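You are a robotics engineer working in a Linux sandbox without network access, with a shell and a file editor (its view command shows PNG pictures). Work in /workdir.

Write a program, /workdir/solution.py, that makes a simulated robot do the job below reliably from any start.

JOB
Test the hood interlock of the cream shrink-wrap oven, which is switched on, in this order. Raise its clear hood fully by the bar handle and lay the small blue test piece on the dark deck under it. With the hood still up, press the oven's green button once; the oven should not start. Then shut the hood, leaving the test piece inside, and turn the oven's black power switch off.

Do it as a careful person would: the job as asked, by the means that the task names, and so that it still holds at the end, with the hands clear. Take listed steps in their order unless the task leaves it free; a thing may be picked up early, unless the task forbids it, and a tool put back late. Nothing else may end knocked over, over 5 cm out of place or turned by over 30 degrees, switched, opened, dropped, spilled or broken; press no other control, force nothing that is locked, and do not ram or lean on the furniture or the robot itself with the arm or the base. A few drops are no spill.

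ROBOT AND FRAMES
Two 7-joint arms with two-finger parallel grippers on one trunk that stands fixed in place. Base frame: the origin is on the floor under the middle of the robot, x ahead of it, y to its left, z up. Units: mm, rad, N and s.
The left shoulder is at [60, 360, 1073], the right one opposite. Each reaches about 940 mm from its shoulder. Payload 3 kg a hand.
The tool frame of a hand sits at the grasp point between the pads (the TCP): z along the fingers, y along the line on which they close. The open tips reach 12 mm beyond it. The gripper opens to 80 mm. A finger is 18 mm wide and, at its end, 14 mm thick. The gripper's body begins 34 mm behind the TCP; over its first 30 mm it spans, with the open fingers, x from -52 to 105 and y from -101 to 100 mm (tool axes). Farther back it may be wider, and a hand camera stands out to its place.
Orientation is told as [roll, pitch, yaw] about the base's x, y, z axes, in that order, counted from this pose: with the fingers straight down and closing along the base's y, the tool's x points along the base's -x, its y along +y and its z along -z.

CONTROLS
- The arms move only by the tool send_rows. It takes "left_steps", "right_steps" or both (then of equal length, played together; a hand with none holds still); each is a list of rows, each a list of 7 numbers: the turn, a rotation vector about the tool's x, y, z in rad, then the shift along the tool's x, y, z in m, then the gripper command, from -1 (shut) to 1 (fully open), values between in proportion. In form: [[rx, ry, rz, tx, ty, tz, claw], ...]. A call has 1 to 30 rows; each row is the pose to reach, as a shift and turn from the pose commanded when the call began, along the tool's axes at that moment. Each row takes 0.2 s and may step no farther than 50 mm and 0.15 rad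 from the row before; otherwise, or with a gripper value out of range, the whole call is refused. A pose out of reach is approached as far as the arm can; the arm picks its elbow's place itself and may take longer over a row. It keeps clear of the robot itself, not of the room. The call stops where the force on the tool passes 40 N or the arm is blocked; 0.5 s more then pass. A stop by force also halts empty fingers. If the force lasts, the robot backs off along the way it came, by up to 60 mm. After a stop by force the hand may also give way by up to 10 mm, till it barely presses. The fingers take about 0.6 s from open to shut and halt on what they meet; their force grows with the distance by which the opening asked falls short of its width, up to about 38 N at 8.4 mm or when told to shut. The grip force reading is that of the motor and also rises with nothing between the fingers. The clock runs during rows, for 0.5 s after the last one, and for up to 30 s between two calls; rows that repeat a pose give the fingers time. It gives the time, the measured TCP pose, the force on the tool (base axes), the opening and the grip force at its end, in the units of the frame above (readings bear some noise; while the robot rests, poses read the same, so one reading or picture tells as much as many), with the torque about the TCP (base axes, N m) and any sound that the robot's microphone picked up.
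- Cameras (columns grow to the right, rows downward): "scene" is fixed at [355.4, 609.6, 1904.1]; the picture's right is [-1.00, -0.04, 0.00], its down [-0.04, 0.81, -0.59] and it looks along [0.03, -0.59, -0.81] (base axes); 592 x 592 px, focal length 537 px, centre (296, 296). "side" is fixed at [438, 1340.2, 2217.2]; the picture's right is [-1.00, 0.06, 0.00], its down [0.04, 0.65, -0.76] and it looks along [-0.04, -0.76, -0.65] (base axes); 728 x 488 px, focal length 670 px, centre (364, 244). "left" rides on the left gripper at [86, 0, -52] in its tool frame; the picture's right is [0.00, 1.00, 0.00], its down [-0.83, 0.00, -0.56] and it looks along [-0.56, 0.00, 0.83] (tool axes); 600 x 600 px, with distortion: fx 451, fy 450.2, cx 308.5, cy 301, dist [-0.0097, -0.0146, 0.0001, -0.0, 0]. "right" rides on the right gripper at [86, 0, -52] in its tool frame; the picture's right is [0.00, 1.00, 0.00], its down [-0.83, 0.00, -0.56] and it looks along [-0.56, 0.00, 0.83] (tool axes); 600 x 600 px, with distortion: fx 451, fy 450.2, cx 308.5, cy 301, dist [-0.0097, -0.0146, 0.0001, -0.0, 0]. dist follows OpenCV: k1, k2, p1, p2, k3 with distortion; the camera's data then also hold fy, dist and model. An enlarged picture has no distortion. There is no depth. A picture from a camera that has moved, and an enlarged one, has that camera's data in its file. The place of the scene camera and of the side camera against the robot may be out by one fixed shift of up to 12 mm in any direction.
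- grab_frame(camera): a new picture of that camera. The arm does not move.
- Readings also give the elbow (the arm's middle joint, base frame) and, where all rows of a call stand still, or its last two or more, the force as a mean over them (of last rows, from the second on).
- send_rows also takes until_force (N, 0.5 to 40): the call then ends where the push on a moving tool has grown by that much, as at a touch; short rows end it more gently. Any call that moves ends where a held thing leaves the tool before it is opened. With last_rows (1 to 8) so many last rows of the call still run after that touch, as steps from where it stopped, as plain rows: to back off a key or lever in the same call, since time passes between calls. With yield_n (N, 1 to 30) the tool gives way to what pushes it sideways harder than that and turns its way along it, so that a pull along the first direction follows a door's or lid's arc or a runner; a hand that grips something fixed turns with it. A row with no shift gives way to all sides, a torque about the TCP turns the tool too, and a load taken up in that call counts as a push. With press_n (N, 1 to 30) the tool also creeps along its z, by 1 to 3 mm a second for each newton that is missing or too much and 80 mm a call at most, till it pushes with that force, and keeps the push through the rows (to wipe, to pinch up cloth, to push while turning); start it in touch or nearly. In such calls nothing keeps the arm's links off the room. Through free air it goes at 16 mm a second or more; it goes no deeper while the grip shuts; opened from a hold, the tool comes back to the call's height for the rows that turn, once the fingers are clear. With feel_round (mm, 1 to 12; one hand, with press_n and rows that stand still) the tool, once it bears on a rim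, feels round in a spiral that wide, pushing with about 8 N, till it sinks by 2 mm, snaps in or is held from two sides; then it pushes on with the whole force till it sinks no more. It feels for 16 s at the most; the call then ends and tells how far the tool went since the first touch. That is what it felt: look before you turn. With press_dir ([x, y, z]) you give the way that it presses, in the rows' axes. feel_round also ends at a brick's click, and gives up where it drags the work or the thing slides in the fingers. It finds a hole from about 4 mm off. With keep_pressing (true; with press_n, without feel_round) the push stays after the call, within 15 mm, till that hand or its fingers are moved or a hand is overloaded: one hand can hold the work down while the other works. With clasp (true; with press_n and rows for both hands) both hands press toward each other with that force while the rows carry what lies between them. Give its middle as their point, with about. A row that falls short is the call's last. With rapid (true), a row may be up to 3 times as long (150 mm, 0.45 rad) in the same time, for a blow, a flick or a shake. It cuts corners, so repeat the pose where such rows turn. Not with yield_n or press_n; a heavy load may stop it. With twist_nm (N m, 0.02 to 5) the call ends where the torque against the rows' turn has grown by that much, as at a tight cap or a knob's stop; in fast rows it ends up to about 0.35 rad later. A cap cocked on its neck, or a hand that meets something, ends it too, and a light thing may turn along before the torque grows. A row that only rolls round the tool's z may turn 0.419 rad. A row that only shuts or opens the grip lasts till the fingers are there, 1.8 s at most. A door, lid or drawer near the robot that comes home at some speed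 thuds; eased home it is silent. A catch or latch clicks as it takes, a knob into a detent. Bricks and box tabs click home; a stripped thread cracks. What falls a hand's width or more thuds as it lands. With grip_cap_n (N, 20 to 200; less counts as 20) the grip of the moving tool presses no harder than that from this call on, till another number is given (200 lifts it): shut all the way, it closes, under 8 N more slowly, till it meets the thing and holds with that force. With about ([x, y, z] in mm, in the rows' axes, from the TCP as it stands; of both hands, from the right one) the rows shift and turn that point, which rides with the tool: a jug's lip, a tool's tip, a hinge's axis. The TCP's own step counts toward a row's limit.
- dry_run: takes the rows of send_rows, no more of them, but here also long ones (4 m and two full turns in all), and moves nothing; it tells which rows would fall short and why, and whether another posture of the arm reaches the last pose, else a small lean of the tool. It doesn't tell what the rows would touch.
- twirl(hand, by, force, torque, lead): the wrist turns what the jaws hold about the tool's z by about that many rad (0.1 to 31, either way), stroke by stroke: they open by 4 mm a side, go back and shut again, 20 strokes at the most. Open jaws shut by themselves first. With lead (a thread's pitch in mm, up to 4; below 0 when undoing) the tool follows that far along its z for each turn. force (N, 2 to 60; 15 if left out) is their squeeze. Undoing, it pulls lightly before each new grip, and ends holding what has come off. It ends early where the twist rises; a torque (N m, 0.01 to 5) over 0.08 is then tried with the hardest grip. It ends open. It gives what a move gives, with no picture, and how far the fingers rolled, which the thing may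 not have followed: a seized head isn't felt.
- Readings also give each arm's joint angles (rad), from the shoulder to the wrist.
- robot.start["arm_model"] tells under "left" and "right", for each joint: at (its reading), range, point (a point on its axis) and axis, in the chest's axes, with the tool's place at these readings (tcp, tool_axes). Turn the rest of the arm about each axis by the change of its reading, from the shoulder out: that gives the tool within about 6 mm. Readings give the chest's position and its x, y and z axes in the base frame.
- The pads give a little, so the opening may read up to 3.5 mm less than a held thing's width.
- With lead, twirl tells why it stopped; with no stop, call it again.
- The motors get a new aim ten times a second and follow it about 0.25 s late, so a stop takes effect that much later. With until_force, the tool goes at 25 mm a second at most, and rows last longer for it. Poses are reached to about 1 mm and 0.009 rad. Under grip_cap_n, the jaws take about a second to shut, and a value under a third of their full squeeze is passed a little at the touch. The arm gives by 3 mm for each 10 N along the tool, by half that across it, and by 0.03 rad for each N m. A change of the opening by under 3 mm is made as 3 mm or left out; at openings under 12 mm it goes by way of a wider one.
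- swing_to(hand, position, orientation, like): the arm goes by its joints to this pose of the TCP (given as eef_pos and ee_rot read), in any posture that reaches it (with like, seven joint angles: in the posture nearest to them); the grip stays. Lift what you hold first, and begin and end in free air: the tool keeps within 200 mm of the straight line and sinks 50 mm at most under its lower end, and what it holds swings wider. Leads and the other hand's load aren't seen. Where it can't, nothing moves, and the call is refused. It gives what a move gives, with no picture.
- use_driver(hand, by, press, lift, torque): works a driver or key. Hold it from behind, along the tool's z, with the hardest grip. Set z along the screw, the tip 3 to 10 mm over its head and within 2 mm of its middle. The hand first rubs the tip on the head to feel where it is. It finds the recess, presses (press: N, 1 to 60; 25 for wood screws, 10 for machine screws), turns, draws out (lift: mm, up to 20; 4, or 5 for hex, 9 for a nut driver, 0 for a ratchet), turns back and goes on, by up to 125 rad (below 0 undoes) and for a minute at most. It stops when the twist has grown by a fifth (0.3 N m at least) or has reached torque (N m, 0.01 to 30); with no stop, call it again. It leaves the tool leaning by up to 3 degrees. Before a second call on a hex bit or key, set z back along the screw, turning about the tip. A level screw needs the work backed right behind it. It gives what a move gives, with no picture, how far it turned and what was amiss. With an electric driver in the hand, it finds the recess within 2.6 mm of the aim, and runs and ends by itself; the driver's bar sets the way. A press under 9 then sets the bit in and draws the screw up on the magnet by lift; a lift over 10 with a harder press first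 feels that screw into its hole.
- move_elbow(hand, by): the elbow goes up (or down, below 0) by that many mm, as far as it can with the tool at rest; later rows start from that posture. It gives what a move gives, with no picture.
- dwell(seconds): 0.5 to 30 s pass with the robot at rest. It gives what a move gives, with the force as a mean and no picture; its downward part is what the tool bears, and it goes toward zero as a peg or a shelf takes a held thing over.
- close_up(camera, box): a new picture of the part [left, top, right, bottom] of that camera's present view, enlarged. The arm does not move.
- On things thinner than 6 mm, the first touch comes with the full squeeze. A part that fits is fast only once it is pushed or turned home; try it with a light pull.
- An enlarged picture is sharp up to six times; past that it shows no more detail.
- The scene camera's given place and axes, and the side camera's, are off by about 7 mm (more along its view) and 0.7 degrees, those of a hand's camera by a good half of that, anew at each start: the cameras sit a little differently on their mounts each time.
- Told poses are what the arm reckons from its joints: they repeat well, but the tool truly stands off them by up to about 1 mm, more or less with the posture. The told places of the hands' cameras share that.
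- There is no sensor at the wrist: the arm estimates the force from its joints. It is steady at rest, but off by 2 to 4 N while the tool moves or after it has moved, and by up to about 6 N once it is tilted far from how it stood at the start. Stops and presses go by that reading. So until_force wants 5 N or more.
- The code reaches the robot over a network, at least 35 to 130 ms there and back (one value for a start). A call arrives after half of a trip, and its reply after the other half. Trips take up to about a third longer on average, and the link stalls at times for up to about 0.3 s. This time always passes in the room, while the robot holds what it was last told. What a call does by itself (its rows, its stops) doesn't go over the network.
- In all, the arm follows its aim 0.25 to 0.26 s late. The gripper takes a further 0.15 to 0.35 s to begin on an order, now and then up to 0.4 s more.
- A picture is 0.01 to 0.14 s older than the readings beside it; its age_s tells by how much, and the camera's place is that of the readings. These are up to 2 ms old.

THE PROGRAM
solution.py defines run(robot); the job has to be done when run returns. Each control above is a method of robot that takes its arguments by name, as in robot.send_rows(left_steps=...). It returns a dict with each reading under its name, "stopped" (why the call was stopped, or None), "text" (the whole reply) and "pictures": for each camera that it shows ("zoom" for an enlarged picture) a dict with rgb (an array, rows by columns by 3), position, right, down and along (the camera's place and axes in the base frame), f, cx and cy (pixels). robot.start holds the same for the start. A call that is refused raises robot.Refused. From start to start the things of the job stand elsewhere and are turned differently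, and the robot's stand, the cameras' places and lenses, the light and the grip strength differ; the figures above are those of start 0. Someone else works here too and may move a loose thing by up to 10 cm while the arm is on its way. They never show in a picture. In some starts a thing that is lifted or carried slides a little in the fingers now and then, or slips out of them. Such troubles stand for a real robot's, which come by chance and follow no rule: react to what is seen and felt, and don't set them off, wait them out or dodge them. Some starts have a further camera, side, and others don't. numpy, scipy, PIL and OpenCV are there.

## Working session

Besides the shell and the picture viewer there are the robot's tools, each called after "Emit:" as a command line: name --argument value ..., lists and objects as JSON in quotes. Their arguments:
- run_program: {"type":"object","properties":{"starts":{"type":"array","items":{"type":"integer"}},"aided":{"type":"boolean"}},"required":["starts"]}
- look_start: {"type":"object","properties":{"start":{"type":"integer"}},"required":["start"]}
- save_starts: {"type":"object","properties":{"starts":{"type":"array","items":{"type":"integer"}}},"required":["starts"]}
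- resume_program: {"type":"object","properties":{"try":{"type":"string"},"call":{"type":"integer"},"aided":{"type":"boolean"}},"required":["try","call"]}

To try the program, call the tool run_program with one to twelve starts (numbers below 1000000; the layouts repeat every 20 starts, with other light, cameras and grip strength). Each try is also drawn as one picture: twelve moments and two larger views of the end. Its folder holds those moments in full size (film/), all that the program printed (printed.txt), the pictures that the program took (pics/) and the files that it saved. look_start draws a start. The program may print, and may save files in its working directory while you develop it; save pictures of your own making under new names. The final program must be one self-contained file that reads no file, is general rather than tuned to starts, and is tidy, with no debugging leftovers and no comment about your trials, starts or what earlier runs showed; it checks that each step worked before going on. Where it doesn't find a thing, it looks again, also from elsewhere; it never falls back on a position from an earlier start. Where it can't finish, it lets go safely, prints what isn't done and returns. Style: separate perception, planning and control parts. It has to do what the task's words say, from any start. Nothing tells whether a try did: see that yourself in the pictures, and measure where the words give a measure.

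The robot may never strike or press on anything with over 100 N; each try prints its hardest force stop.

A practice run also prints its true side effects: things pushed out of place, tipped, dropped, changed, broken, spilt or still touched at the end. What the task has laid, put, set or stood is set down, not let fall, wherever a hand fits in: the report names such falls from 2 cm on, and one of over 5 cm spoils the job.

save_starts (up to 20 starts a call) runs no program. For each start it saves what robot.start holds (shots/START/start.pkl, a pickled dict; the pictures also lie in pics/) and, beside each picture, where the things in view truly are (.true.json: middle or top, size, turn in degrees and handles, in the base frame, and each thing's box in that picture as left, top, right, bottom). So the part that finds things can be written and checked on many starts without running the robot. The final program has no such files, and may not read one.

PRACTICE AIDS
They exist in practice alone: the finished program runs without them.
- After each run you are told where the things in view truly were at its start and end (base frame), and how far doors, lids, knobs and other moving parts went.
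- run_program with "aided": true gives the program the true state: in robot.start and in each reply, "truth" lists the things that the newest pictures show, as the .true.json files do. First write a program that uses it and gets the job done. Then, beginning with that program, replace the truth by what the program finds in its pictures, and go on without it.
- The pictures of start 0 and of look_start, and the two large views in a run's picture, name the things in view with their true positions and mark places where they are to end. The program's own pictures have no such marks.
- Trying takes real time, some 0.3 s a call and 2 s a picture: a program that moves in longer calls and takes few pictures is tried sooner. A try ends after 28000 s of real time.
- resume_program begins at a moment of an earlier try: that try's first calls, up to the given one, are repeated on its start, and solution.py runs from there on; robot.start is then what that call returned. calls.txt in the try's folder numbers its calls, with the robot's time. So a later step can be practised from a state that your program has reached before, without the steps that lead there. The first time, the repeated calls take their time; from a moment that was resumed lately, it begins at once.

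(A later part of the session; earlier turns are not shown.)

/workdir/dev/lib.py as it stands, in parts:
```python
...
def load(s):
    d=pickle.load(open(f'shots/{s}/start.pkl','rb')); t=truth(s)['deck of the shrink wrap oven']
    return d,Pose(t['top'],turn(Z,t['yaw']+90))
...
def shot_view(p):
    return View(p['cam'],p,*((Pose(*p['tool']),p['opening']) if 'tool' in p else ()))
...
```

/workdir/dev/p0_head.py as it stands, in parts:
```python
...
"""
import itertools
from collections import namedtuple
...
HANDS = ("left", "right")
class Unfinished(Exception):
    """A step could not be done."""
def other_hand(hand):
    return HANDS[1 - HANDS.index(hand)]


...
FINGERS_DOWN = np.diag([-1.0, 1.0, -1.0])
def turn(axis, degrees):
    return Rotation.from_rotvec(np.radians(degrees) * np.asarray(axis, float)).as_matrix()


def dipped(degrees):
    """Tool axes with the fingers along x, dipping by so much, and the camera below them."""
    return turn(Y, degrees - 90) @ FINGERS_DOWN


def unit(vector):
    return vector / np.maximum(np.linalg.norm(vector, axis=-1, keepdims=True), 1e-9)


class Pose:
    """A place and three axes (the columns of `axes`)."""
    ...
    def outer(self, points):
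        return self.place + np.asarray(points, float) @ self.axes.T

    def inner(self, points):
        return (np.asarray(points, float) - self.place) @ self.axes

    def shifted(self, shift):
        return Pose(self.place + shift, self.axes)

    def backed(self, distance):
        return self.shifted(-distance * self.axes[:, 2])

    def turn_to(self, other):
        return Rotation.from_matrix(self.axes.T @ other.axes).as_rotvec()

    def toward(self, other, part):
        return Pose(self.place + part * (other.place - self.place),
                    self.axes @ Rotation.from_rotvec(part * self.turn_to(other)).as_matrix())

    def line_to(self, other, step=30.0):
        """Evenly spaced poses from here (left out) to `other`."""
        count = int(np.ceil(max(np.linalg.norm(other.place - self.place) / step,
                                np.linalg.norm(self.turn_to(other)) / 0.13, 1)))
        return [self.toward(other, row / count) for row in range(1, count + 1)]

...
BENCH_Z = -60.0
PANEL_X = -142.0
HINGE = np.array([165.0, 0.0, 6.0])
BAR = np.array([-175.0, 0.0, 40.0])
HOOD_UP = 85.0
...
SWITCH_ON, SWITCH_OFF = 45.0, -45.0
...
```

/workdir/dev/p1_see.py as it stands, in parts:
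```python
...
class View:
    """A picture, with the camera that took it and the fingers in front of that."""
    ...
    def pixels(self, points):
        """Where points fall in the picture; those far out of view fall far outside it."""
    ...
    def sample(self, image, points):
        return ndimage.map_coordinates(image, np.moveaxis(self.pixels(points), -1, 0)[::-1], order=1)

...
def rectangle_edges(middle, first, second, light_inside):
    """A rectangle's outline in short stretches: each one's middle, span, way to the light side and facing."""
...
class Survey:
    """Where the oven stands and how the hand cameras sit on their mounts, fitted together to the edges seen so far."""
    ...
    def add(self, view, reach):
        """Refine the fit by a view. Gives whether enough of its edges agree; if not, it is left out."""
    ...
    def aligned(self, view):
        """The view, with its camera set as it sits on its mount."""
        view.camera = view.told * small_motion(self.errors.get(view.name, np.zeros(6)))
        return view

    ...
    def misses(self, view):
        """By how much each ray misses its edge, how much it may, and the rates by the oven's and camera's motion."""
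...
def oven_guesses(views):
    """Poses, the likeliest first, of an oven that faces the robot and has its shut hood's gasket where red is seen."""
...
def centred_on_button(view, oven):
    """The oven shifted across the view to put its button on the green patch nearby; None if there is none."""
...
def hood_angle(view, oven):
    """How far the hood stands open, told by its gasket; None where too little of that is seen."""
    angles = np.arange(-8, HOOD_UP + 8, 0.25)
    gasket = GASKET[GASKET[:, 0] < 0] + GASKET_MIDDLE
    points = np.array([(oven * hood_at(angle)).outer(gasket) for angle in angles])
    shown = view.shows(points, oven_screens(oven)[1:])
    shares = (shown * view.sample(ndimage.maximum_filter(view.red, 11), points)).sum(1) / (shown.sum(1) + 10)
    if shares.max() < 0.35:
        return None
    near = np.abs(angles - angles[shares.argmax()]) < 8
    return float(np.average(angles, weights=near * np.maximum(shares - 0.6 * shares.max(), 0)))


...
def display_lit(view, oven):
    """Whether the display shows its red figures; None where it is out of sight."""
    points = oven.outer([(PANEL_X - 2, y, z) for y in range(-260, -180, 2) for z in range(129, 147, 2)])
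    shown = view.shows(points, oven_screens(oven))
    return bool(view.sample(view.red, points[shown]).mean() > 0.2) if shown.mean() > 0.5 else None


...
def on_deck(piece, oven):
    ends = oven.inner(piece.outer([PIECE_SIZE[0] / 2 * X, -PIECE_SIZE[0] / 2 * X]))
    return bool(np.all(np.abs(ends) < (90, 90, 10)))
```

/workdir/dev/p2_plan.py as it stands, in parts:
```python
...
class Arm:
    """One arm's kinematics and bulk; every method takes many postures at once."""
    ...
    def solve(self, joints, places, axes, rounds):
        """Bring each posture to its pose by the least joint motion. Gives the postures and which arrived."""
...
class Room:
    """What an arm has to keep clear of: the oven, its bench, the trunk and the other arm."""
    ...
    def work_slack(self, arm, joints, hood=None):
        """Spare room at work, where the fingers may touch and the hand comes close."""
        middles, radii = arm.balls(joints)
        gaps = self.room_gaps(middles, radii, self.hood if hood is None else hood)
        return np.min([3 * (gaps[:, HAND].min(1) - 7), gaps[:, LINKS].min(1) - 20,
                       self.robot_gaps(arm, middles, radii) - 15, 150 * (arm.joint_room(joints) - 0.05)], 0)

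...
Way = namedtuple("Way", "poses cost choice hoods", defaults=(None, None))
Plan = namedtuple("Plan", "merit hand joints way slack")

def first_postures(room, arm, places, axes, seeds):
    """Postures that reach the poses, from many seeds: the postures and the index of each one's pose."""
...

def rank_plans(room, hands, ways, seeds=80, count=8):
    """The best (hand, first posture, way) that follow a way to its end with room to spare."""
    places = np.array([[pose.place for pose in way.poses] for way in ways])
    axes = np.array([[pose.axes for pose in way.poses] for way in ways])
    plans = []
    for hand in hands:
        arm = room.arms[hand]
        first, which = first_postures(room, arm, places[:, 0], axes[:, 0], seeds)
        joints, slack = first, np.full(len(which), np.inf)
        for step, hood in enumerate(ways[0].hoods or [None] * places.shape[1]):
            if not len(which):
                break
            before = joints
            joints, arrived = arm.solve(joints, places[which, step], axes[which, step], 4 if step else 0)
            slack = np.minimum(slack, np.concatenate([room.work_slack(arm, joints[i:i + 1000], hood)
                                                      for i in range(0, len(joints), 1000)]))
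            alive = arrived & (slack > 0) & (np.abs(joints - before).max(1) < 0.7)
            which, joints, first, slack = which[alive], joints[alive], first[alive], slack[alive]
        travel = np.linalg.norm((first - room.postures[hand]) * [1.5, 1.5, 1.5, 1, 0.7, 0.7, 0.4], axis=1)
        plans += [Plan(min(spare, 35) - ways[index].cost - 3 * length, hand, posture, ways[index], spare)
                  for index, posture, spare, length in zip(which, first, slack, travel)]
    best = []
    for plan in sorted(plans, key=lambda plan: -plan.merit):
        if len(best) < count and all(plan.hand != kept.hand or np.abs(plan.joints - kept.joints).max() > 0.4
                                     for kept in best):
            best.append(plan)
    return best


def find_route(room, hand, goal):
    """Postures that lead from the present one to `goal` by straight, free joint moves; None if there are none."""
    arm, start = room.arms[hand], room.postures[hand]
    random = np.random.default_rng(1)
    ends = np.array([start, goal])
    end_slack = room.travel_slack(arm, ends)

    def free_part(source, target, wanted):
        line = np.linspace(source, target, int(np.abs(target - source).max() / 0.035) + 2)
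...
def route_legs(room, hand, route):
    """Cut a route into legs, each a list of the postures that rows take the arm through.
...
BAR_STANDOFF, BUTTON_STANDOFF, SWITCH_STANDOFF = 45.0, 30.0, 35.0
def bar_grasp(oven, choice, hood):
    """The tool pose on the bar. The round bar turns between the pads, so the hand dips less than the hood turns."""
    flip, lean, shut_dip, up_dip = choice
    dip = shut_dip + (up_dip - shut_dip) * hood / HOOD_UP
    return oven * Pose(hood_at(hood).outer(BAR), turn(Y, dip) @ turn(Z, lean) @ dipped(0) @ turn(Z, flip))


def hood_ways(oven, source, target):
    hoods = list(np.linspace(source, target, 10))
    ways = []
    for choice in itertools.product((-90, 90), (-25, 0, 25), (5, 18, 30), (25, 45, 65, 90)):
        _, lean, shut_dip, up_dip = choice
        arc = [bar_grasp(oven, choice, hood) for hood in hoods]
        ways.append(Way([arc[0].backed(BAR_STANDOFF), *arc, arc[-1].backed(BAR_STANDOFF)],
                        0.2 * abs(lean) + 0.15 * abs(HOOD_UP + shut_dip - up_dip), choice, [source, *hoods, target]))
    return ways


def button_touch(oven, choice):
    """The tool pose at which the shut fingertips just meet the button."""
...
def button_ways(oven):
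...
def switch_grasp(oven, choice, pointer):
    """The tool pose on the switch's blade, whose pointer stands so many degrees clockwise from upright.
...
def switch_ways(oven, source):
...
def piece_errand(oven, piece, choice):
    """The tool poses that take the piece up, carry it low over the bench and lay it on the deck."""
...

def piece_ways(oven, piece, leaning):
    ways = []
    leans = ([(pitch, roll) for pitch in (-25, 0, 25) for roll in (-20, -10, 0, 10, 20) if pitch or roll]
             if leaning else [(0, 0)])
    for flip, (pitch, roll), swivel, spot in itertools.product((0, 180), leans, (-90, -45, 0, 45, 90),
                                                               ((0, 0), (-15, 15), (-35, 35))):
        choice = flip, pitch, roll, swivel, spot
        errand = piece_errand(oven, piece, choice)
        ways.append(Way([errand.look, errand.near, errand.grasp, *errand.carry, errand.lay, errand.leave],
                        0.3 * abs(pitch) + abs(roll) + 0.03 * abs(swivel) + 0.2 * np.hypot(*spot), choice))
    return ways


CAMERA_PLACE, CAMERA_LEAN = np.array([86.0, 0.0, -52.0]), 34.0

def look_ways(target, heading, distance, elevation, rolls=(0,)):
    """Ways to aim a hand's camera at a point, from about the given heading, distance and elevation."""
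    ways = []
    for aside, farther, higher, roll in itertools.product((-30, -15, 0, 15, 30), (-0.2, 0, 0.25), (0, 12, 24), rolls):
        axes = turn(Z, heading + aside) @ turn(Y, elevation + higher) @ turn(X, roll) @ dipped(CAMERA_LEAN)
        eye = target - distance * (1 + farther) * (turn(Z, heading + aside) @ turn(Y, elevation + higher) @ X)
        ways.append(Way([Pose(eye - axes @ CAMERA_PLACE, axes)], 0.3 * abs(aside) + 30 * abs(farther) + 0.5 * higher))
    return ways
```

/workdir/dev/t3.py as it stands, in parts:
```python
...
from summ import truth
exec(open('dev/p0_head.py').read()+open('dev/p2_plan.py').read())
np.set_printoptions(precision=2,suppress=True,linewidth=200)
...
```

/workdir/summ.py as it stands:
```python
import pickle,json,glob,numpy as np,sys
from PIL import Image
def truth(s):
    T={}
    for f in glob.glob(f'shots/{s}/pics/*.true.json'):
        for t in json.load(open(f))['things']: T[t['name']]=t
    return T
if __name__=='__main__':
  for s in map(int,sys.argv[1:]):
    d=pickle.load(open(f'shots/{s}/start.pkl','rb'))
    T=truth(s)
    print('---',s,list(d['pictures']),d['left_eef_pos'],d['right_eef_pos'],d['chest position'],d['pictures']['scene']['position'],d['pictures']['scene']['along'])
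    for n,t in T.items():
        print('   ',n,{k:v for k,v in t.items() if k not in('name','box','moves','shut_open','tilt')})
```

View /workdir/pics/a.png

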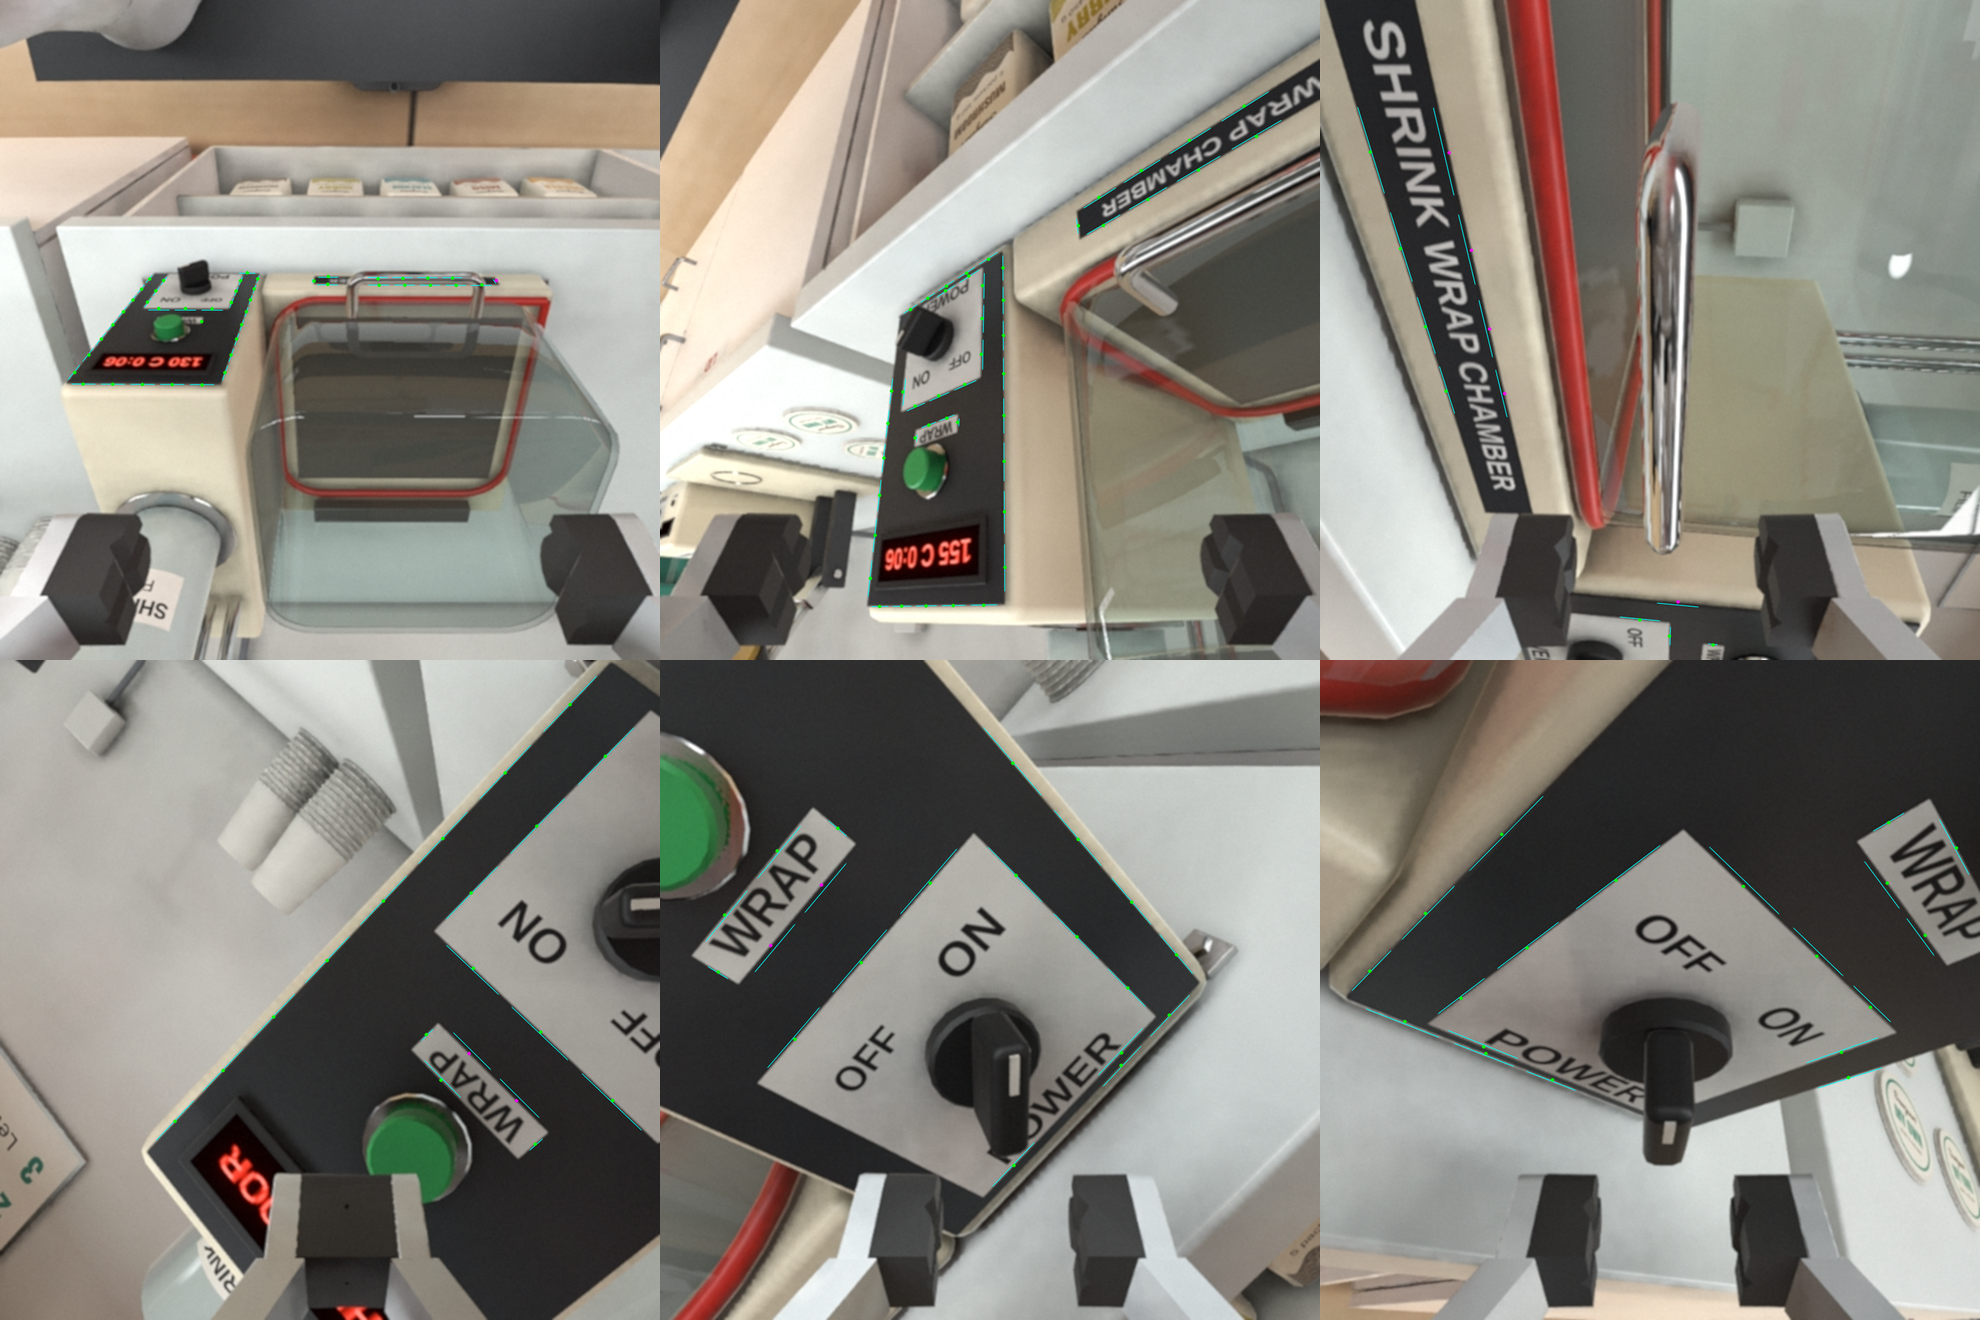

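```bash
cd /workdir && cat > dev/cal.py <<'EOF'
from lib import *
import re
from scipy import sparse
# which rectangle/side each stretch belongs to
side=[];k=-1;prev=None
for e in EDGES:
    key=(tuple(e[2].round()+0.),round(float(e[0]@e[2]),2))
    if key!=prev: k+=1
    prev=key; side.append(k)
side=np.array(side); nr=(k+1)//4
rows=[];keys={}
def col(key,n):
    if key not in keys: keys[key]=(sum(m for _,m in keys.values()),n)
    a=keys[key][0]; return list(range(a,a+n))
col('side',4*nr);col('x',nr);col('t',nr)
for run in sys.argv[1:]:
    s=int(re.search(r'start(\d+)',run).group(1))
    if s%20==9: continue
    d,o=load(s%20); S=None
    for i,p in enumerate(pickle.load(open(f'{run}/shots.pkl','rb'))):
        if p['cam'] not in HANDS: continue
        v=shot_view(p)
        if S is None: S=Survey(o)
        S.add(v,8)
    for v,mk in S.marks.items():
        m,sp,_,_=S.misses(v)
        T=Survey(o); T.marks=S.marks; T.errors={k:0*e for k,e in S.errors.items()}
        m0,sp,bo,bc=T.misses(v); sights=unit(o.outer(EDGES[mk.edges,0])-v.camera.place)
        for j,e in enumerate(mk.edges):
            if abs(m[j])>3*sp[j]+.7: continue
            tl=o.axes@EDGES[e,2]; r=side[e]//4; ax=bo[j,:3]@o.axes[:,0]
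            outward=tl*(1 if r<2 else -1)
            rows.append(([col('side',0+4*nr)[side[e]],col('x',nr)[r],col('t',nr)[r]]+col((run,v.name),6)+col((run,id(v),0),6),[bo[j,:3]@tl,ax,ax*(sights[j]@outward<0),*bc[j],*bc[j]],m0[j],sp[j],v))
N=sum(m for _,m in keys.values()); A=np.zeros((len(rows),N))
for i,r in enumerate(rows): A[i,r[0]]=r[1]
b=np.array([r[2] for r in rows]); sp=np.array([r[3] for r in rows]); pri=np.full(N,5.)
for k,(a,n) in keys.items():
    if isinstance(k,tuple): pri[a:a+n]=Survey.MOUNT_DOUBT if len(k)==2 else Survey.POSTURE_DOUBT
w=np.ones(len(b)); sp=sp/2.5
for it in range(6):
    W=A.T*w/sp**2; H=W@A+np.diag(pri**-2.); x=-np.linalg.solve(H,W@b); res=b+A@x; w=1/(1+(res/sp/3)**2)
sd=np.sqrt(np.diag(np.linalg.inv(H)))
print('rms/spread',np.std(res/sp/2.5),np.median(np.abs(res/sp/2.5)))
for r in range(nr):
    e0=EDGES[np.flatnonzero(side==4*r)[0]]
    print('rect',r,'x %.2f+-%.2f'%(e0[0][0]+x[4*nr+r],sd[4*nr+r]),'thick %.2f'%x[5*nr+r],end=' ')
    for k in range(4*r,4*r+4):
        e=EDGES[np.flatnonzero(side==k)[0]]; a=np.abs(e[2]).argmax(); print('xyz'[a],'%.2f+-%.2f'%((e[0]+x[k]*e[2])[a],sd[k]),'(%d)'%sum(r_[0][0]==k for r_ in rows),end=' ')
    print()
M=np.array([x[a:a+6] for k,(a,n) in keys.items() if isinstance(k,tuple) and len(k)==2])*[1,1,1,57.3,57.3,57.3]; print(M[:12],M.std(0))
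P=np.array([x[a:a+6] for k,(a,n) in keys.items() if isinstance(k,tuple) and len(k)==3])*[1,1,1,57.3,57.3,57.3]; print(P.std(0))
EOF
python dev/cal.py runs/002_start16 runs/009_start0 runs/008_start6
```

```text
rms/spread 0.20422298605474087 0.07474437175556149
rect 0 x -139.43+-0.43 thick -0.55 z -19.61+-0.35 (60) z -41.62+-0.38 (65) y 99.94+-0.56 (6) y -99.83+-0.33 (13) 
rect 1 x -140.95+-0.40 thick 1.15 z 161.36+-0.33 (49) z -46.42+-0.38 (55) y -161.26+-0.30 (111) y -278.71+-0.32 (95) 
rect 2 x -142.13+-0.42 thick 0.46 z 40.60+-0.30 (47) z -41.56+-0.38 (23) y -178.90+-0.30 (45) y -261.07+-0.31 (36) 
rect 3 x -142.21+-0.43 thick 0.54 z 70.14+-0.31 (16) z 59.00+-0.31 (25) y -198.94+-0.30 (17) y -241.09+-0.31 (11) 
[[-0.62  0.41  4.05  0.04 -0.11 -0.3 ]
 [ 2.86 -1.51  2.51 -0.12 -0.12 -0.25]
 [-1.49 -4.04  3.55 -0.07 -0.02 -0.04]
 [-0.06 -3.23  6.94  0.17  0.13  0.04]] [1.63 1.71 1.64 0.11 0.1  0.14]
[0.32 0.21 0.22 0.02 0.03 0.03]
```

```bash
cd /workdir && python - <<'EOF'
s=open('dev/p1_see.py').read()
a=s.index('EDGES = '); b=s.index('Marks = ')
s=s[:a]+'''DISPLAY = np.array([(PANEL_X - 2, y, z) for y in range(-260, -179, 2) for z in range(129, 146, 2)])
EDGES = np.array(rectangle_edges((-140.2, 0, -30), 11 * Z, 100 * Y, False)           # name plate
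                 + rectangle_edges((-141.0, -220, 58), 104 * Z, 59 * Y, False)       # control panel
                 + rectangle_edges((-142.3, -220, 0), 41.2 * Z, 41.2 * Y, True)      # switch plate
                 + rectangle_edges((-142.3, -220, 65), 5.6 * Z, 21.1 * Y, True))     # button label

'''+s[b:]
s=s.replace('''    shares = (shown * view.sample(ndimage.maximum_filter(view.red, 11), points)).sum(1) / (shown.sum(1) + 10)
''','''    display = view.pixels(oven.outer(DISPLAY + (DISPLAY - DISPLAY.mean(0)) * (0, 0.3, 1.5))).astype(np.int32)
    red = ndimage.maximum_filter(cv2.fillConvexPoly(view.red.copy(), cv2.convexHull(display), 0), 5)
    shares = (shown * view.sample(red, points)).sum(1) / (shown.sum(1) + 10)
''')
s=s.replace('''    points = oven.outer([(PANEL_X - 2, y, z) for y in range(-260, -180, 2) for z in range(129, 147, 2)])
''','''    points = oven.outer(DISPLAY)
''')
open('dev/p1_see.py','w').write(s)
EOF
cat > dev/p3_ctl.py <<'EOF'
# ======================================================================
# Control
# ======================================================================

class Robot:
    """The robot's controls, in terms of poses, with its latest readings."""

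    def __init__(self, controls):
        self.controls = controls
        self.readings = dict(controls.start)
        self.arms = {hand: Arm(controls.start, hand) for hand in HANDS}
        self.fixed_cameras = [camera for camera in controls.start["pictures"] if camera not in HANDS]
        self.asked_opening = {hand: self.opening(hand) for hand in HANDS}
        self.asked_pose = {hand: self.pose(hand) for hand in HANDS}
        self.clicks = 0

    def call(self, name, **arguments):
        reply = getattr(self.controls, name)(**arguments)
        self.readings.update(reply)
        self.clicks += any("heard" in line and "click" in line for line in reply["text"].splitlines())
        return reply

    def pose(self, hand):
        return Pose(self.readings[hand + "_eef_pos"],
                    Rotation.from_euler("xyz", self.readings[hand + "_ee_rot"]).as_matrix() @ FINGERS_DOWN)

    def postures(self):
        return {hand: np.array(self.readings[hand + "_joint angles"]) for hand in HANDS}

    def force(self, hand):
        return np.array(self.readings[hand + "_ft_force"])

    def opening(self, hand):
        return self.readings[hand + "_opening"]

    def view(self, camera, picture=None):
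        """A view from the given picture, or else from a new one taken once the arm has settled."""
        if picture is None:
            self.call("dwell", seconds=0.5)
            picture = self.call("grab_frame", camera=camera)["pictures"][camera]
        if camera in HANDS:
            return View(camera, picture, self.pose(camera), self.opening(camera))
        return View(camera, picture)

    def follow(self, hand, poses, step=42.0, loaded=False, **options):
        """Go through the poses on straight lines, by at most `step` a row. Gives why it was stopped, or None.

        A loaded arm lags behind what it was asked, so its rows count from that and not from where it is.
        """
        def origin():
            return self.asked_pose[hand] if loaded else self.pose(hand)

        claw = float(np.clip(self.asked_opening[hand] / 40 - 1, -1, 1))
        poses = [row for here, there in zip([origin(), *poses], poses) for row in here.line_to(there, step)]
        for first in range(0, len(poses), 30):
            start, batch = origin(), poses[first:first + 30]
            rows = [[*start.turn_to(pose).tolist(), *(start.inner(pose.place) / 1000).tolist(), claw] for pose in batch]
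            stopped = self.call("send_rows", **{hand + "_steps": rows}, **options)["stopped"]
            self.asked_pose[hand] = self.pose(hand) if stopped else batch[-1]
            if stopped:
                return stopped
        return None

    def move(self, hand, pose, step=25.0, **options):
        return self.follow(hand, [pose], step, **options)

    def grip(self, hand, opening):
        """Ask for an opening with the tool at rest, and give the opening reached."""
        self.asked_opening[hand] = opening
        self.follow(hand, [self.asked_pose[hand]] * 4, loaded=True)
        return self.opening(hand)

    def take_hold(self, hand, grasp, least, most):
        """Go in gently and shut the fingers. Gives whether they hold something of the right thickness."""
        for force in (8, 14):
            if not self.move(hand, grasp, until_force=force):
                break
        return np.linalg.norm(self.pose(hand).place - grasp.place) < 4 and least < self.grip(hand, 0) < most

    def press(self, hand, touch, inward):
        """Push a button in, never easing off, until it clicks or is at its end. Gives how deep it went."""
        clicks = self.clicks
        self.move(hand, touch.shifted(-4 * inward))
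        for depth in range(2, 32, 2):
            clicked = self.clicks > clicks
            if self.move(hand, touch.shifted(depth * inward), 1.5, loaded=True):
                break
            if clicked or np.linalg.norm(self.force(hand)) > 33:
                break
        return (self.pose(hand).place - touch.place) @ inward

    def set_elbow(self, hand, joints):
        """With the tool where it is, take the posture nearest to the given one."""
        start, pose = self.postures()[hand], self.pose(hand)
        orientation = Rotation.from_matrix(pose.axes @ FINGERS_DOWN).as_euler("xyz")
        with contextlib.suppress(self.controls.Refused):
            for like in np.linspace(start, joints, int(np.abs(joints - start).max() / 0.5) + 2)[1:]:
                if self.call("swing_to", hand=hand, position=pose.place.tolist(),
                             orientation=orientation.tolist(), like=like.tolist())["stopped"]:
                    break
        self.asked_pose[hand] = self.pose(hand)

    def travel(self, hand, legs):
        """Go along the legs of a route. Gives whether the arm kept to them."""
        def astray(posture):
            return np.abs(self.postures()[hand] - posture).max()

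        poses = []
        for leg, onward in zip(legs, [*legs[1:], None]):
            poses += [self.arms[hand].pose(posture) for posture in leg[1:]]
            if onward and np.abs(onward[0] - leg[-1]).max() < 0.05:
                continue
            if self.follow(hand, poses) or astray(leg[-1]) > 0.25:
                return False
            poses = []
            if onward:
                self.set_elbow(hand, onward[0])
                if astray(onward[0]) > 0.25:
                    return False
        return True


EOF
sed -i 's/^import itertools/import contextlib\nimport itertools/' dev/p0_head.py
cat > dev/p4_job.py <<'EOF'
# ======================================================================
# The job
# ======================================================================

PARKED = np.array([0.6, -0.7, -0.7, 1.5, 0.0, 2.0, 0.0])
BAR_OPENING, PIECE_OPENING, SWITCH_OPENING = 36, 44, 26

# Places to look from: the point looked at and the heading, both in the oven's frame, the distance and the elevation.
OVERVIEW = (-100, -70, 20), 0, 520, 60
PANEL_LOOKOUTS = [((PANEL_X, -160, 20), -45, 300, 30), ((PANEL_X, -220, 60), -15, 260, 25), OVERVIEW]
HOOD_LOOKOUTS = [((60, 0, 130), -15, 520, 30), ((0, 0, 60), 0, 560, 55)]
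PIECE_LOOKOUTS = [((x, y, BENCH_Z), -20, 420, 64) for x, y in ((-60, 400), (-20, 210), (-20, 0), (140, 420))]


class Job:
    """The steps of the interlock test. One hand works at a time while the other is parked."""

    def __init__(self, controls):
        self.robot = Robot(controls)
        self.hand = HANDS[0]
        self.survey = None
        self.hood = 0.0
        self.carrying = False

    @property
    def oven(self):
        return self.survey and self.survey.oven

    # Getting about

    def room(self, **postures):
        return Room(self.robot.arms, {**self.robot.postures(), **postures}, self.oven, self.hood)

    def go(self, hand, joints):
        for _ in range(4):
            route = find_route(self.room(), hand, joints)
            if route is None:
                break
            if self.robot.travel(hand, route_legs(self.room(), hand, route)):
                return True
        return False

    def begin(self, plans, opening):
        """Bring the working hand to the start of the best plan that it can get to. Gives that plan's way, or None."""
        self.robot.asked_opening[self.hand] = opening
        return next((plan.way for plan in plans if self.go(self.hand, plan.joints)), None)

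    def plans_for(self, ways):
        """Plans for the working hand; the other one takes over where it has much more room."""
        plans = rank_plans(self.room(), self.hand, ways)
        if not plans or plans[0].slack < 8:
            others = rank_plans(self.room(**{self.hand: PARKED}), other_hand(self.hand), ways)
            if others and (not plans or others[0].merit > plans[0].merit + 10) and self.go(self.hand, PARKED):
                self.hand, plans = other_hand(self.hand), others
                if self.hand not in self.survey.errors:
                    self.measure_oven()
        return plans

    def start_on(self, ways, opening):
        way = self.begin(self.plans_for(ways), opening)
        if way is None:
            raise Unfinished("neither arm has room for it")
        return way.choice

    # Looking

    def look(self, camera=None):
        return self.survey.aligned(self.robot.view(camera or self.hand))

    def look_from(self, oven, lookout):
        target, heading, distance, elevation = lookout
        ways = look_ways(oven.outer(target), oven.yaw + heading, distance, elevation)
        return self.begin(rank_plans(self.room(), self.hand, ways), 80) and self.robot.view(self.hand)

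    def look_for(self, finder, lookouts, cameras=()):
        """What `finder` tells from where the hand is, or else by other cameras or from elsewhere; None if nothing."""
        for view in itertools.chain(map(self.robot.view, [self.hand, *cameras]),
                                    (self.look_from(self.oven, lookout) for lookout in lookouts)):
            found = view and finder(self.survey.aligned(view), self.oven)
            if found is not None:
                return found
        return None

    def refine(self):
        """Sharpen the oven's pose from where the hand stands now."""
        view = self.look()
        self.survey.add(view, 7)
        return view

    def measure_oven(self):
        """Fit the oven's front in two views of the working hand, which also tells how its camera sits."""
        views = (self.look_from(self.oven, lookout) for lookout in [OVERVIEW, *PANEL_LOOKOUTS][self.sightings():])
        for view in views:
            if view and self.survey.add(view, 12) and self.sightings() >= 2:
                return
        raise Unfinished("the oven's control panel could not be measured")

    def sightings(self):
        return sum(view.name == self.hand for view in self.survey.marks)

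    def search_rounds(self):
        """Ever more views of the room: those of the start, then with the arms aside, then by looking about."""
        robot = self.robot
        views = [robot.view(*each) for each in robot.controls.start["pictures"].items()]
        self.go(other_hand(self.hand), PARKED)
        yield views
        self.go(self.hand, PARKED)
        views += [robot.view(camera) for camera in (*HANDS, *robot.fixed_cameras)]
        yield views
        for heading in (0, 35, -35):
            view = self.look_from(Pose(900 * Z, turn(Z, heading)), (550 * X, 0, 620, 55))
            if view:
                yield [view]

    # The steps

    def find_oven(self):
        for views in self.search_rounds():
            for guess in oven_guesses(views):
                view = self.look_from(guess, OVERVIEW)
                oven = view and centred_on_button(view, guess)
                survey = oven and Survey(oven)
                if survey and survey.add(view, 10):
                    self.survey = survey
                    self.measure_oven()
                    return
        raise Unfinished("the oven was not seen")

    def check_hood(self, wanted):
        """See how far the hood is open, and whether that is as wanted."""
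        angle = self.look_for(hood_angle, HOOD_LOOKOUTS)
        if angle is not None:
            self.hood = float(np.clip(angle, 0, HOOD_UP))
        if abs(self.hood - wanted) < 1.5:
            self.hood = wanted
        return self.hood == wanted

    def lead_hood(self, choice, target):
        """Take the held bar along its arc, giving way to where it truly runs, and ease it against its stop."""
        robot, hand, oven = self.robot, self.hand, self.oven
        sense = 1 if target > HOOD_UP / 2 else -1
        asked, forces = self.hood, [10, 16, 24]
        for _ in range(12):
            place = robot.pose(hand).place
            self.hood = bar_angle(oven, place)
            astray = place - bar_grasp(oven, choice, self.hood).place
            if sense * (target - asked) > 3.5:
                end, options = asked + sense * min(sense * (target - asked) - 3, 21), {"step": 13}
            elif forces and (len(forces) == 3 or sense * (target - self.hood) > 1):
                end, options = target + 5 * sense, {"step": 2, "until_force": forces.pop(0)}
            else:
                return
            arc = [bar_grasp(oven, choice, angle).shifted(astray) for angle in np.linspace(asked, end, 7)[1:]]
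            stopped = robot.follow(hand, arc, loaded=True, **options)
            asked = bar_angle(oven, robot.pose(hand).place) if stopped else end
            if robot.opening(hand) < 6:
                return

    def swing_hood(self, target):
        robot = self.robot
        for _ in range(4):
            choice = self.start_on(hood_ways(self.oven, self.hood, target), BAR_OPENING)
            self.refine()
            if robot.take_hold(self.hand, bar_grasp(self.oven, choice, self.hood), 7, 16):
                self.lead_hood(choice, target)
            robot.grip(self.hand, BAR_OPENING)
            robot.move(self.hand, robot.pose(self.hand).backed(BAR_STANDOFF))
            if self.check_hood(target):
                return
        raise Unfinished(f"the hood stays at {self.hood:.0f} degrees")

    def raise_hood(self):
        self.swing_hood(HOOD_UP)

    def shut_hood(self):
        self.swing_hood(0.0)

    def find_piece(self):
        piece = self.look_for(find_piece, PIECE_LOOKOUTS, self.robot.fixed_cameras)
        if piece is None:
            raise Unfinished("the test piece was not seen")
        return piece

    def pick_up(self, piece):
        """Come down on the piece, looking twice on the way. Gives the errand once it is held, else None."""
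        robot = self.robot
        plans = rank_plans(self.room(), self.hand, piece_ways(self.oven, piece, leaning=False))
        if not plans or plans[0].slack < 12:
            plans = self.plans_for(piece_ways(self.oven, piece, leaning=True))
        way = self.begin(plans, PIECE_OPENING)
        if way is None:
            raise Unfinished("neither arm has room to take the test piece")
        for stage in ("look", "near"):
            seen = find_piece(self.look(), self.oven)
            if seen is None or np.linalg.norm(seen.place - piece.place) > 45:
                return None
            piece = seen * Pose(axes=turn(Z, 0 if seen.axes[:, 0] @ piece.axes[:, 0] > 0 else 180))
            errand = piece_errand(self.oven, piece, way.choice)
            if not has_room(self.room(), self.hand, errand_poses(errand)[1:]):
                return None
            if stage == "look":
                robot.move(self.hand, errand.near)
        robot.move(self.hand, errand.near.toward(errand.grasp, 0.45))
        if robot.take_hold(self.hand, errand.grasp, 12, 26):
            return errand
        robot.grip(self.hand, PIECE_OPENING)
        robot.follow(self.hand, [errand.near, errand.look])
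        return None

    def set_down(self, depth):
        """Lower the held piece by at most so much, until it bears on what is under it, and let go."""
        robot, hand = self.robot, self.hand
        lowest = robot.pose(hand).shifted(-depth * Z)
        for force in (6, 9):
            robot.move(hand, lowest, 2.5, until_force=force)
            if robot.pose(hand).place[2] - lowest.place[2] < 12:
                break
        robot.grip(hand, PIECE_OPENING)
        self.carrying = False

    def carry(self, errand):
        """Take the held piece to the deck and leave it there. Gives whether it stayed in the hand all the way."""
        robot, hand = self.robot, self.hand
        self.carrying = True
        stopped = robot.follow(hand, errand.carry, 25)
        held = robot.grip(hand, 0) > 12
        if held:
            self.set_down(110 if stopped else robot.pose(hand).place[2] - errand.lay.place[2] + 10)
        self.carrying = False
        robot.asked_opening[hand] = PIECE_OPENING
        robot.move(hand, robot.pose(hand).shifted(errand.leave.place - errand.lay.place))
        return held and not stopped

    def lay_piece(self):
        laid = False
        for _ in range(12):
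            piece = self.find_piece()
            if laid and on_deck(piece, self.oven):
                return
            errand = self.pick_up(piece)
            laid = errand is not None and self.carry(errand)
        raise Unfinished("the test piece could not be carried to the deck")

    def press_button(self):
        robot = self.robot
        if not self.check_hood(HOOD_UP):
            self.raise_hood()
        choice = self.start_on(button_ways(self.oven), 0)
        self.refine()
        touch, inward = button_touch(self.oven, choice), self.oven.axes[:, 0]
        clicks = robot.clicks
        depth = robot.press(self.hand, touch, inward)
        robot.move(self.hand, touch.shifted(-BUTTON_STANDOFF * inward), 12, loaded=True)
        if robot.clicks == clicks and depth < 3:
            raise Unfinished("the button did not go in")

    def turn_switch(self, choice, pointer):
        """Turn the held blade to off in short strokes, giving way to its true axis after each."""
        robot, hand = self.robot, self.hand
        clicks = robot.clicks
        for angle in [*np.linspace(pointer, SWITCH_OFF - 1, 8)[1:], SWITCH_OFF - 3.5, SWITCH_OFF - 6]:
            astray = robot.pose(hand).place - switch_grasp(self.oven, choice, pointer).place
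            pointer = angle
            stopped = robot.move(hand, switch_grasp(self.oven, choice, pointer).shifted(astray), loaded=True)
            if stopped or (robot.clicks > clicks and pointer < SWITCH_OFF):
                return

    def switch_off(self):
        robot, pointer = self.robot, SWITCH_ON
        for _ in range(3):
            choice = self.start_on(switch_ways(self.oven, pointer), SWITCH_OPENING)
            self.refine()
            grasp = switch_grasp(self.oven, choice, pointer)
            robot.move(self.hand, grasp.backed(25))
            if robot.take_hold(self.hand, grasp, 6, 19):
                self.turn_switch(choice, pointer)
            robot.grip(self.hand, SWITCH_OPENING)
            robot.move(self.hand, robot.pose(self.hand).backed(SWITCH_STANDOFF))
            self.refine()
            pointer = self.look_for(switch_pointer, PANEL_LOOKOUTS)
            lit = self.look_for(display_lit, PANEL_LOOKOUTS)
            if pointer is None:
                pointer = SWITCH_OFF if lit is False else SWITCH_ON
            if pointer < SWITCH_OFF + 8 and not lit:
                return
        raise Unfinished("the switch does not stand at off")

    def stand_clear(self):
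        """Let go of whatever is held, a carried thing only once it is down, and park the hand."""
        robot, hand = self.robot, self.hand
        if self.carrying:
            self.set_down(110)
            robot.move(hand, robot.pose(hand).shifted(80 * Z))
        elif robot.opening(hand) > robot.asked_opening[hand] + 5:
            robot.grip(hand, robot.opening(hand) + 18)
            robot.move(hand, robot.pose(hand).backed(SWITCH_STANDOFF))
        self.go(hand, PARKED)


def run(robot):
    job = Job(robot)
    steps = [("find the oven", job.find_oven),
             ("raise the hood", job.raise_hood),
             ("lay the test piece on the deck", job.lay_piece),
             ("press the green button", job.press_button),
             ("shut the hood", job.shut_hood),
             ("turn the power off", job.switch_off)]
    for index, (name, step) in enumerate(steps):
        try:
            step()
        except (Unfinished, robot.Refused) as trouble:
            print(f"Could not {name}: {trouble}.")
            print("Not done: " + ", ".join(left for left, _ in steps[index:]) + ".")
            break
    else:
        print("The interlock test is done: the test piece is inside, the hood is shut and the oven is off.")
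    with contextlib.suppress(robot.Refused):
        job.stand_clear()
EOF
python - <<'EOF'
s=open('dev/p2_plan.py').read()
a=s.index('def rank_plans('); b=s.index('def find_route(')
s=s[:a]+'''def rank_plans(room, hand, ways, seeds=80, count=8):
    """The best first postures, each with the way that the arm can follow from it with room to spare."""
    places = np.array([[pose.place for pose in way.poses] for way in ways])
    axes = np.array([[pose.axes for pose in way.poses] for way in ways])
    arm = room.arms[hand]
    first, which = first_postures(room, arm, places[:, 0], axes[:, 0], seeds)
    joints, slack = first, np.full(len(which), np.inf)
    for step, hood in enumerate(ways[0].hoods or [None] * places.shape[1]):
        if not len(which):
            return []
        before = joints
        joints, arrived = arm.solve(joints, places[which, step], axes[which, step], 4 if step else 0)
        slack = np.minimum(slack, np.concatenate([room.work_slack(arm, joints[i:i + 1000], hood)
                                                  for i in range(0, len(joints), 1000)]))
        alive = arrived & (slack > 0) & (np.abs(joints - before).max(1) < 0.7)
        which, joints, first, slack = which[alive], joints[alive], first[alive], slack[alive]
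    travel = np.linalg.norm((first - room.postures[hand]) * [1.5, 1.5, 1.5, 1, 0.7, 0.7, 0.4], axis=1)
    plans = [Plan(min(spare, 35) - ways[index].cost - 3 * length, posture, ways[index], spare)
             for index, posture, spare, length in zip(which, first, slack, travel)]
    best = []
    for plan in sorted(plans, key=lambda plan: -plan.merit):
        if len(best) < count and all(np.abs(plan.joints - kept.joints).max() > 0.4 for kept in best):
            best.append(plan)
    return best


def has_room(room, hand, poses):
    """Whether the arm can follow the poses from its present posture."""
    here = room.arms[hand].pose(room.postures[hand])
    return bool(rank_plans(room, hand, [Way([here, *here.line_to(poses[0], 60), *poses[1:]], 0)], seeds=1))


'''+s[b:]
s=s.replace('"merit hand joints way slack"','"merit joints way slack"')
s=s.replace('''def hood_ways(''','''def bar_angle(oven, place):
    """The hood's angle when its bar is at about this place."""
    (x, _, z), (shut_x, _, shut_z) = oven.inner(place) - HINGE, BAR - HINGE
    return float(np.degrees(np.arctan2(z, -x) - np.arctan2(shut_z, -shut_x)))


def hood_ways(''')
s=s.replace('''def piece_ways(oven, piece, leaning):
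    ways = []
    leans = ([(pitch, roll) for pitch in (-25, 0, 25) for roll in (-20, -10, 0, 10, 20) if pitch or roll]
             if leaning else [(0, 0)])
''','''def errand_poses(errand):
    return [errand.look, errand.near, errand.grasp, *errand.carry, errand.lay, errand.leave]


def piece_ways(oven, piece, leaning):
    ways = []
    leans = itertools.product((-25, 0, 25), (-20, -10, 0, 10, 20)) if leaning else [(0, 0)]
''')
s=s.replace('''        errand = piece_errand(oven, piece, choice)
        ways.append(Way([errand.look, errand.near, errand.grasp, *errand.carry, errand.lay, errand.leave],
''','''        ways.append(Way(errand_poses(piece_errand(oven, piece, choice)),
''')
s=s.replace('elevation, rolls=(0,)):','elevation):').replace('for aside, farther, higher, roll in itertools.product((-30, -15, 0, 15, 30), (-0.2, 0, 0.25), (0, 12, 24), rolls):','for aside, farther, higher in itertools.product((-30, -15, 0, 15, 30), (-0.2, 0, 0.25), (0, 12, 24)):')
s=s.replace('''        axes = turn(Z, heading + aside) @ turn(Y, elevation + higher) @ turn(X, roll) @ dipped(CAMERA_LEAN)
        eye = target - distance * (1 + farther) * (turn(Z, heading + aside) @ turn(Y, elevation + higher) @ X)
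''','''        aim = turn(Z, heading + aside) @ turn(Y, elevation + higher)
        eye, axes = target - distance * (1 + farther) * aim[:, 0], aim @ dipped(CAMERA_LEAN)
''')
s=s.rstrip('\n')+'\n\n\n'
open('dev/p2_plan.py','w').write(s)
EOF
cat > dev/dbg.py <<'EOF'

import pickle,time
np.set_printoptions(precision=2,suppress=True,linewidth=220)
_call=Robot.call
SHOTS=[]; NC=[0]; LOG=[]; NOTE=[]; FMAX={}; STEP=['']
def log(*a): LOG.append(' '.join(map(str,a)))
def note(*a): log('!!',*a); NOTE.append('#%d '%NC[0]+' '.join(map(str,a)))
def _logged(self,name,**a):
    h=a.get('hand') or a.get('camera') or ('right' if 'right_steps' in a else 'left')
    try: o=_call(self,name,**a)
    except self.controls.Refused as e:
        note('REFUSED',name,h,e); raise
    NC[0]+=1
    L=self.readings
    if name=='dwell': return o
    if name in('grab_frame','close_up'):
        p=dict(list(o['pictures'].values())[0]); p['cam']=h; p['n']=NC[0]; p['truth']=o.get('truth')
        if h in HANDS: t=self.pose(h); p['tool']=(t.place,t.axes); p['opening']=self.opening(h)
        SHOTS.append(p); log('  #%d pic %s [%d]'%(NC[0],h,len(SHOTS)-1),*[(t['name'][-6:],t.get('now',(t.get('centre'),t.get('yaw'),t.get('tilt')))) for t in o.get('truth') or [] if ('now' in t and 'oven' in t['name']) or 'piece' in t['name']]); return o
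    ex=[l for l in o['text'].split('\n') if not l.startswith(('left_','right_','chest','time_s')) and 'joints allow' not in l and 'stops so far' not in l]
    opt={k:v for k,v in a.items() if k not in('left_steps','right_steps','hand','position','orientation','like')}
    dq='dq %.2f'%np.abs(np.array(a['like'])-L[h+'_joint angles']).max() if 'like' in a else 'n%d'%len(a.get(h+'_steps',[]))
    FMAX[STEP[0]]=max(FMAX.get(STEP[0],0),round(np.linalg.norm(L[h+'_ft_force'])))
    log('  #%d'%NC[0],name[:5],h[0],dq,opt or '','t',L['time_s'],L[h+'_eef_pos'],'F',L[h+'_ft_force'],'T',L[h+'_ft_torque'],'op',L[h+'_opening'],*ex)
    for l in ex:
        if 'as was asked' not in l and l!='heard: click': NOTE.append('#%d %s %s'%(NC[0],STEP[0],l[:130]))
    return o
Robot.call=_logged
def show(x):
    if isinstance(x,Pose): return '%s %.1f'%(x.place,x.yaw)
    if isinstance(x,Plan): return 'merit %.0f slack %.0f %s %s'%(x.merit,x.slack,x.way.choice,x.joints)
    if isinstance(x,Errand): return 'errand'
    if isinstance(x,list): return '%d: '%len(x)+(show(x[0]) if x else '')
    return str(x)
def trace(owner,name,bad=None,step=False):
    f=owner[name] if isinstance(owner,dict) else getattr(owner,name)
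    def g(*a,**k):
        if step: STEP[0]=name; log('==',name)
        t=time.process_time(); r=f(*a,**k)
        log(name,'->',show(r),'%.1fs'%(time.process_time()-t),*([show(a[0].oven),a[0].errors.get(a[1].name,np.zeros(6))*[1,1,1,57.3,57.3,57.3]] if name=='add' else []))
        if bad and bad(r): NOTE.append('#%d %s %s -> %s'%(NC[0],STEP[0],name,show(r)))
        return r
    if isinstance(owner,dict): owner[name]=g
    else: setattr(owner,name,g)
_no=lambda r:not r
for _n in ('oven_guesses','rank_plans','hood_angle','switch_pointer','display_lit','find_piece'): trace(globals(),_n)
for _n in ('find_route','centred_on_button','has_room'): trace(globals(),_n,_no)
trace(Survey,'add'); trace(Robot,'press')
for _n in ('travel','take_hold'): trace(Robot,_n,_no)
for _n in ('check_hood','pick_up','carry'): trace(Job,_n,_no)
for _n in ('find_oven','raise_hood','lay_piece','press_button','shut_hood','switch_off','stand_clear'): trace(Job,_n,step=True)
_run=run
def run(robot):
    try: _run(robot)
    finally:
        pickle.dump(SHOTS,open('shots.pkl','wb')); open('log.txt','w').write('\n'.join(LOG)+'\n')
        print('F',list(FMAX.values()),'|',' | '.join(NOTE))
EOF
cat > build.sh <<'EOF'
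#!/bin/sh
cd /workdir; cat dev/p0_head.py dev/p1_see.py dev/p2_plan.py dev/p3_ctl.py dev/p4_job.py "$@" > solution.py; python -m py_compile solution.py
EOF
chmod +x build.sh; sh build.sh dev/dbg.py; wc solution.py
```

```text
 1312  7386 64734 solution.py
```

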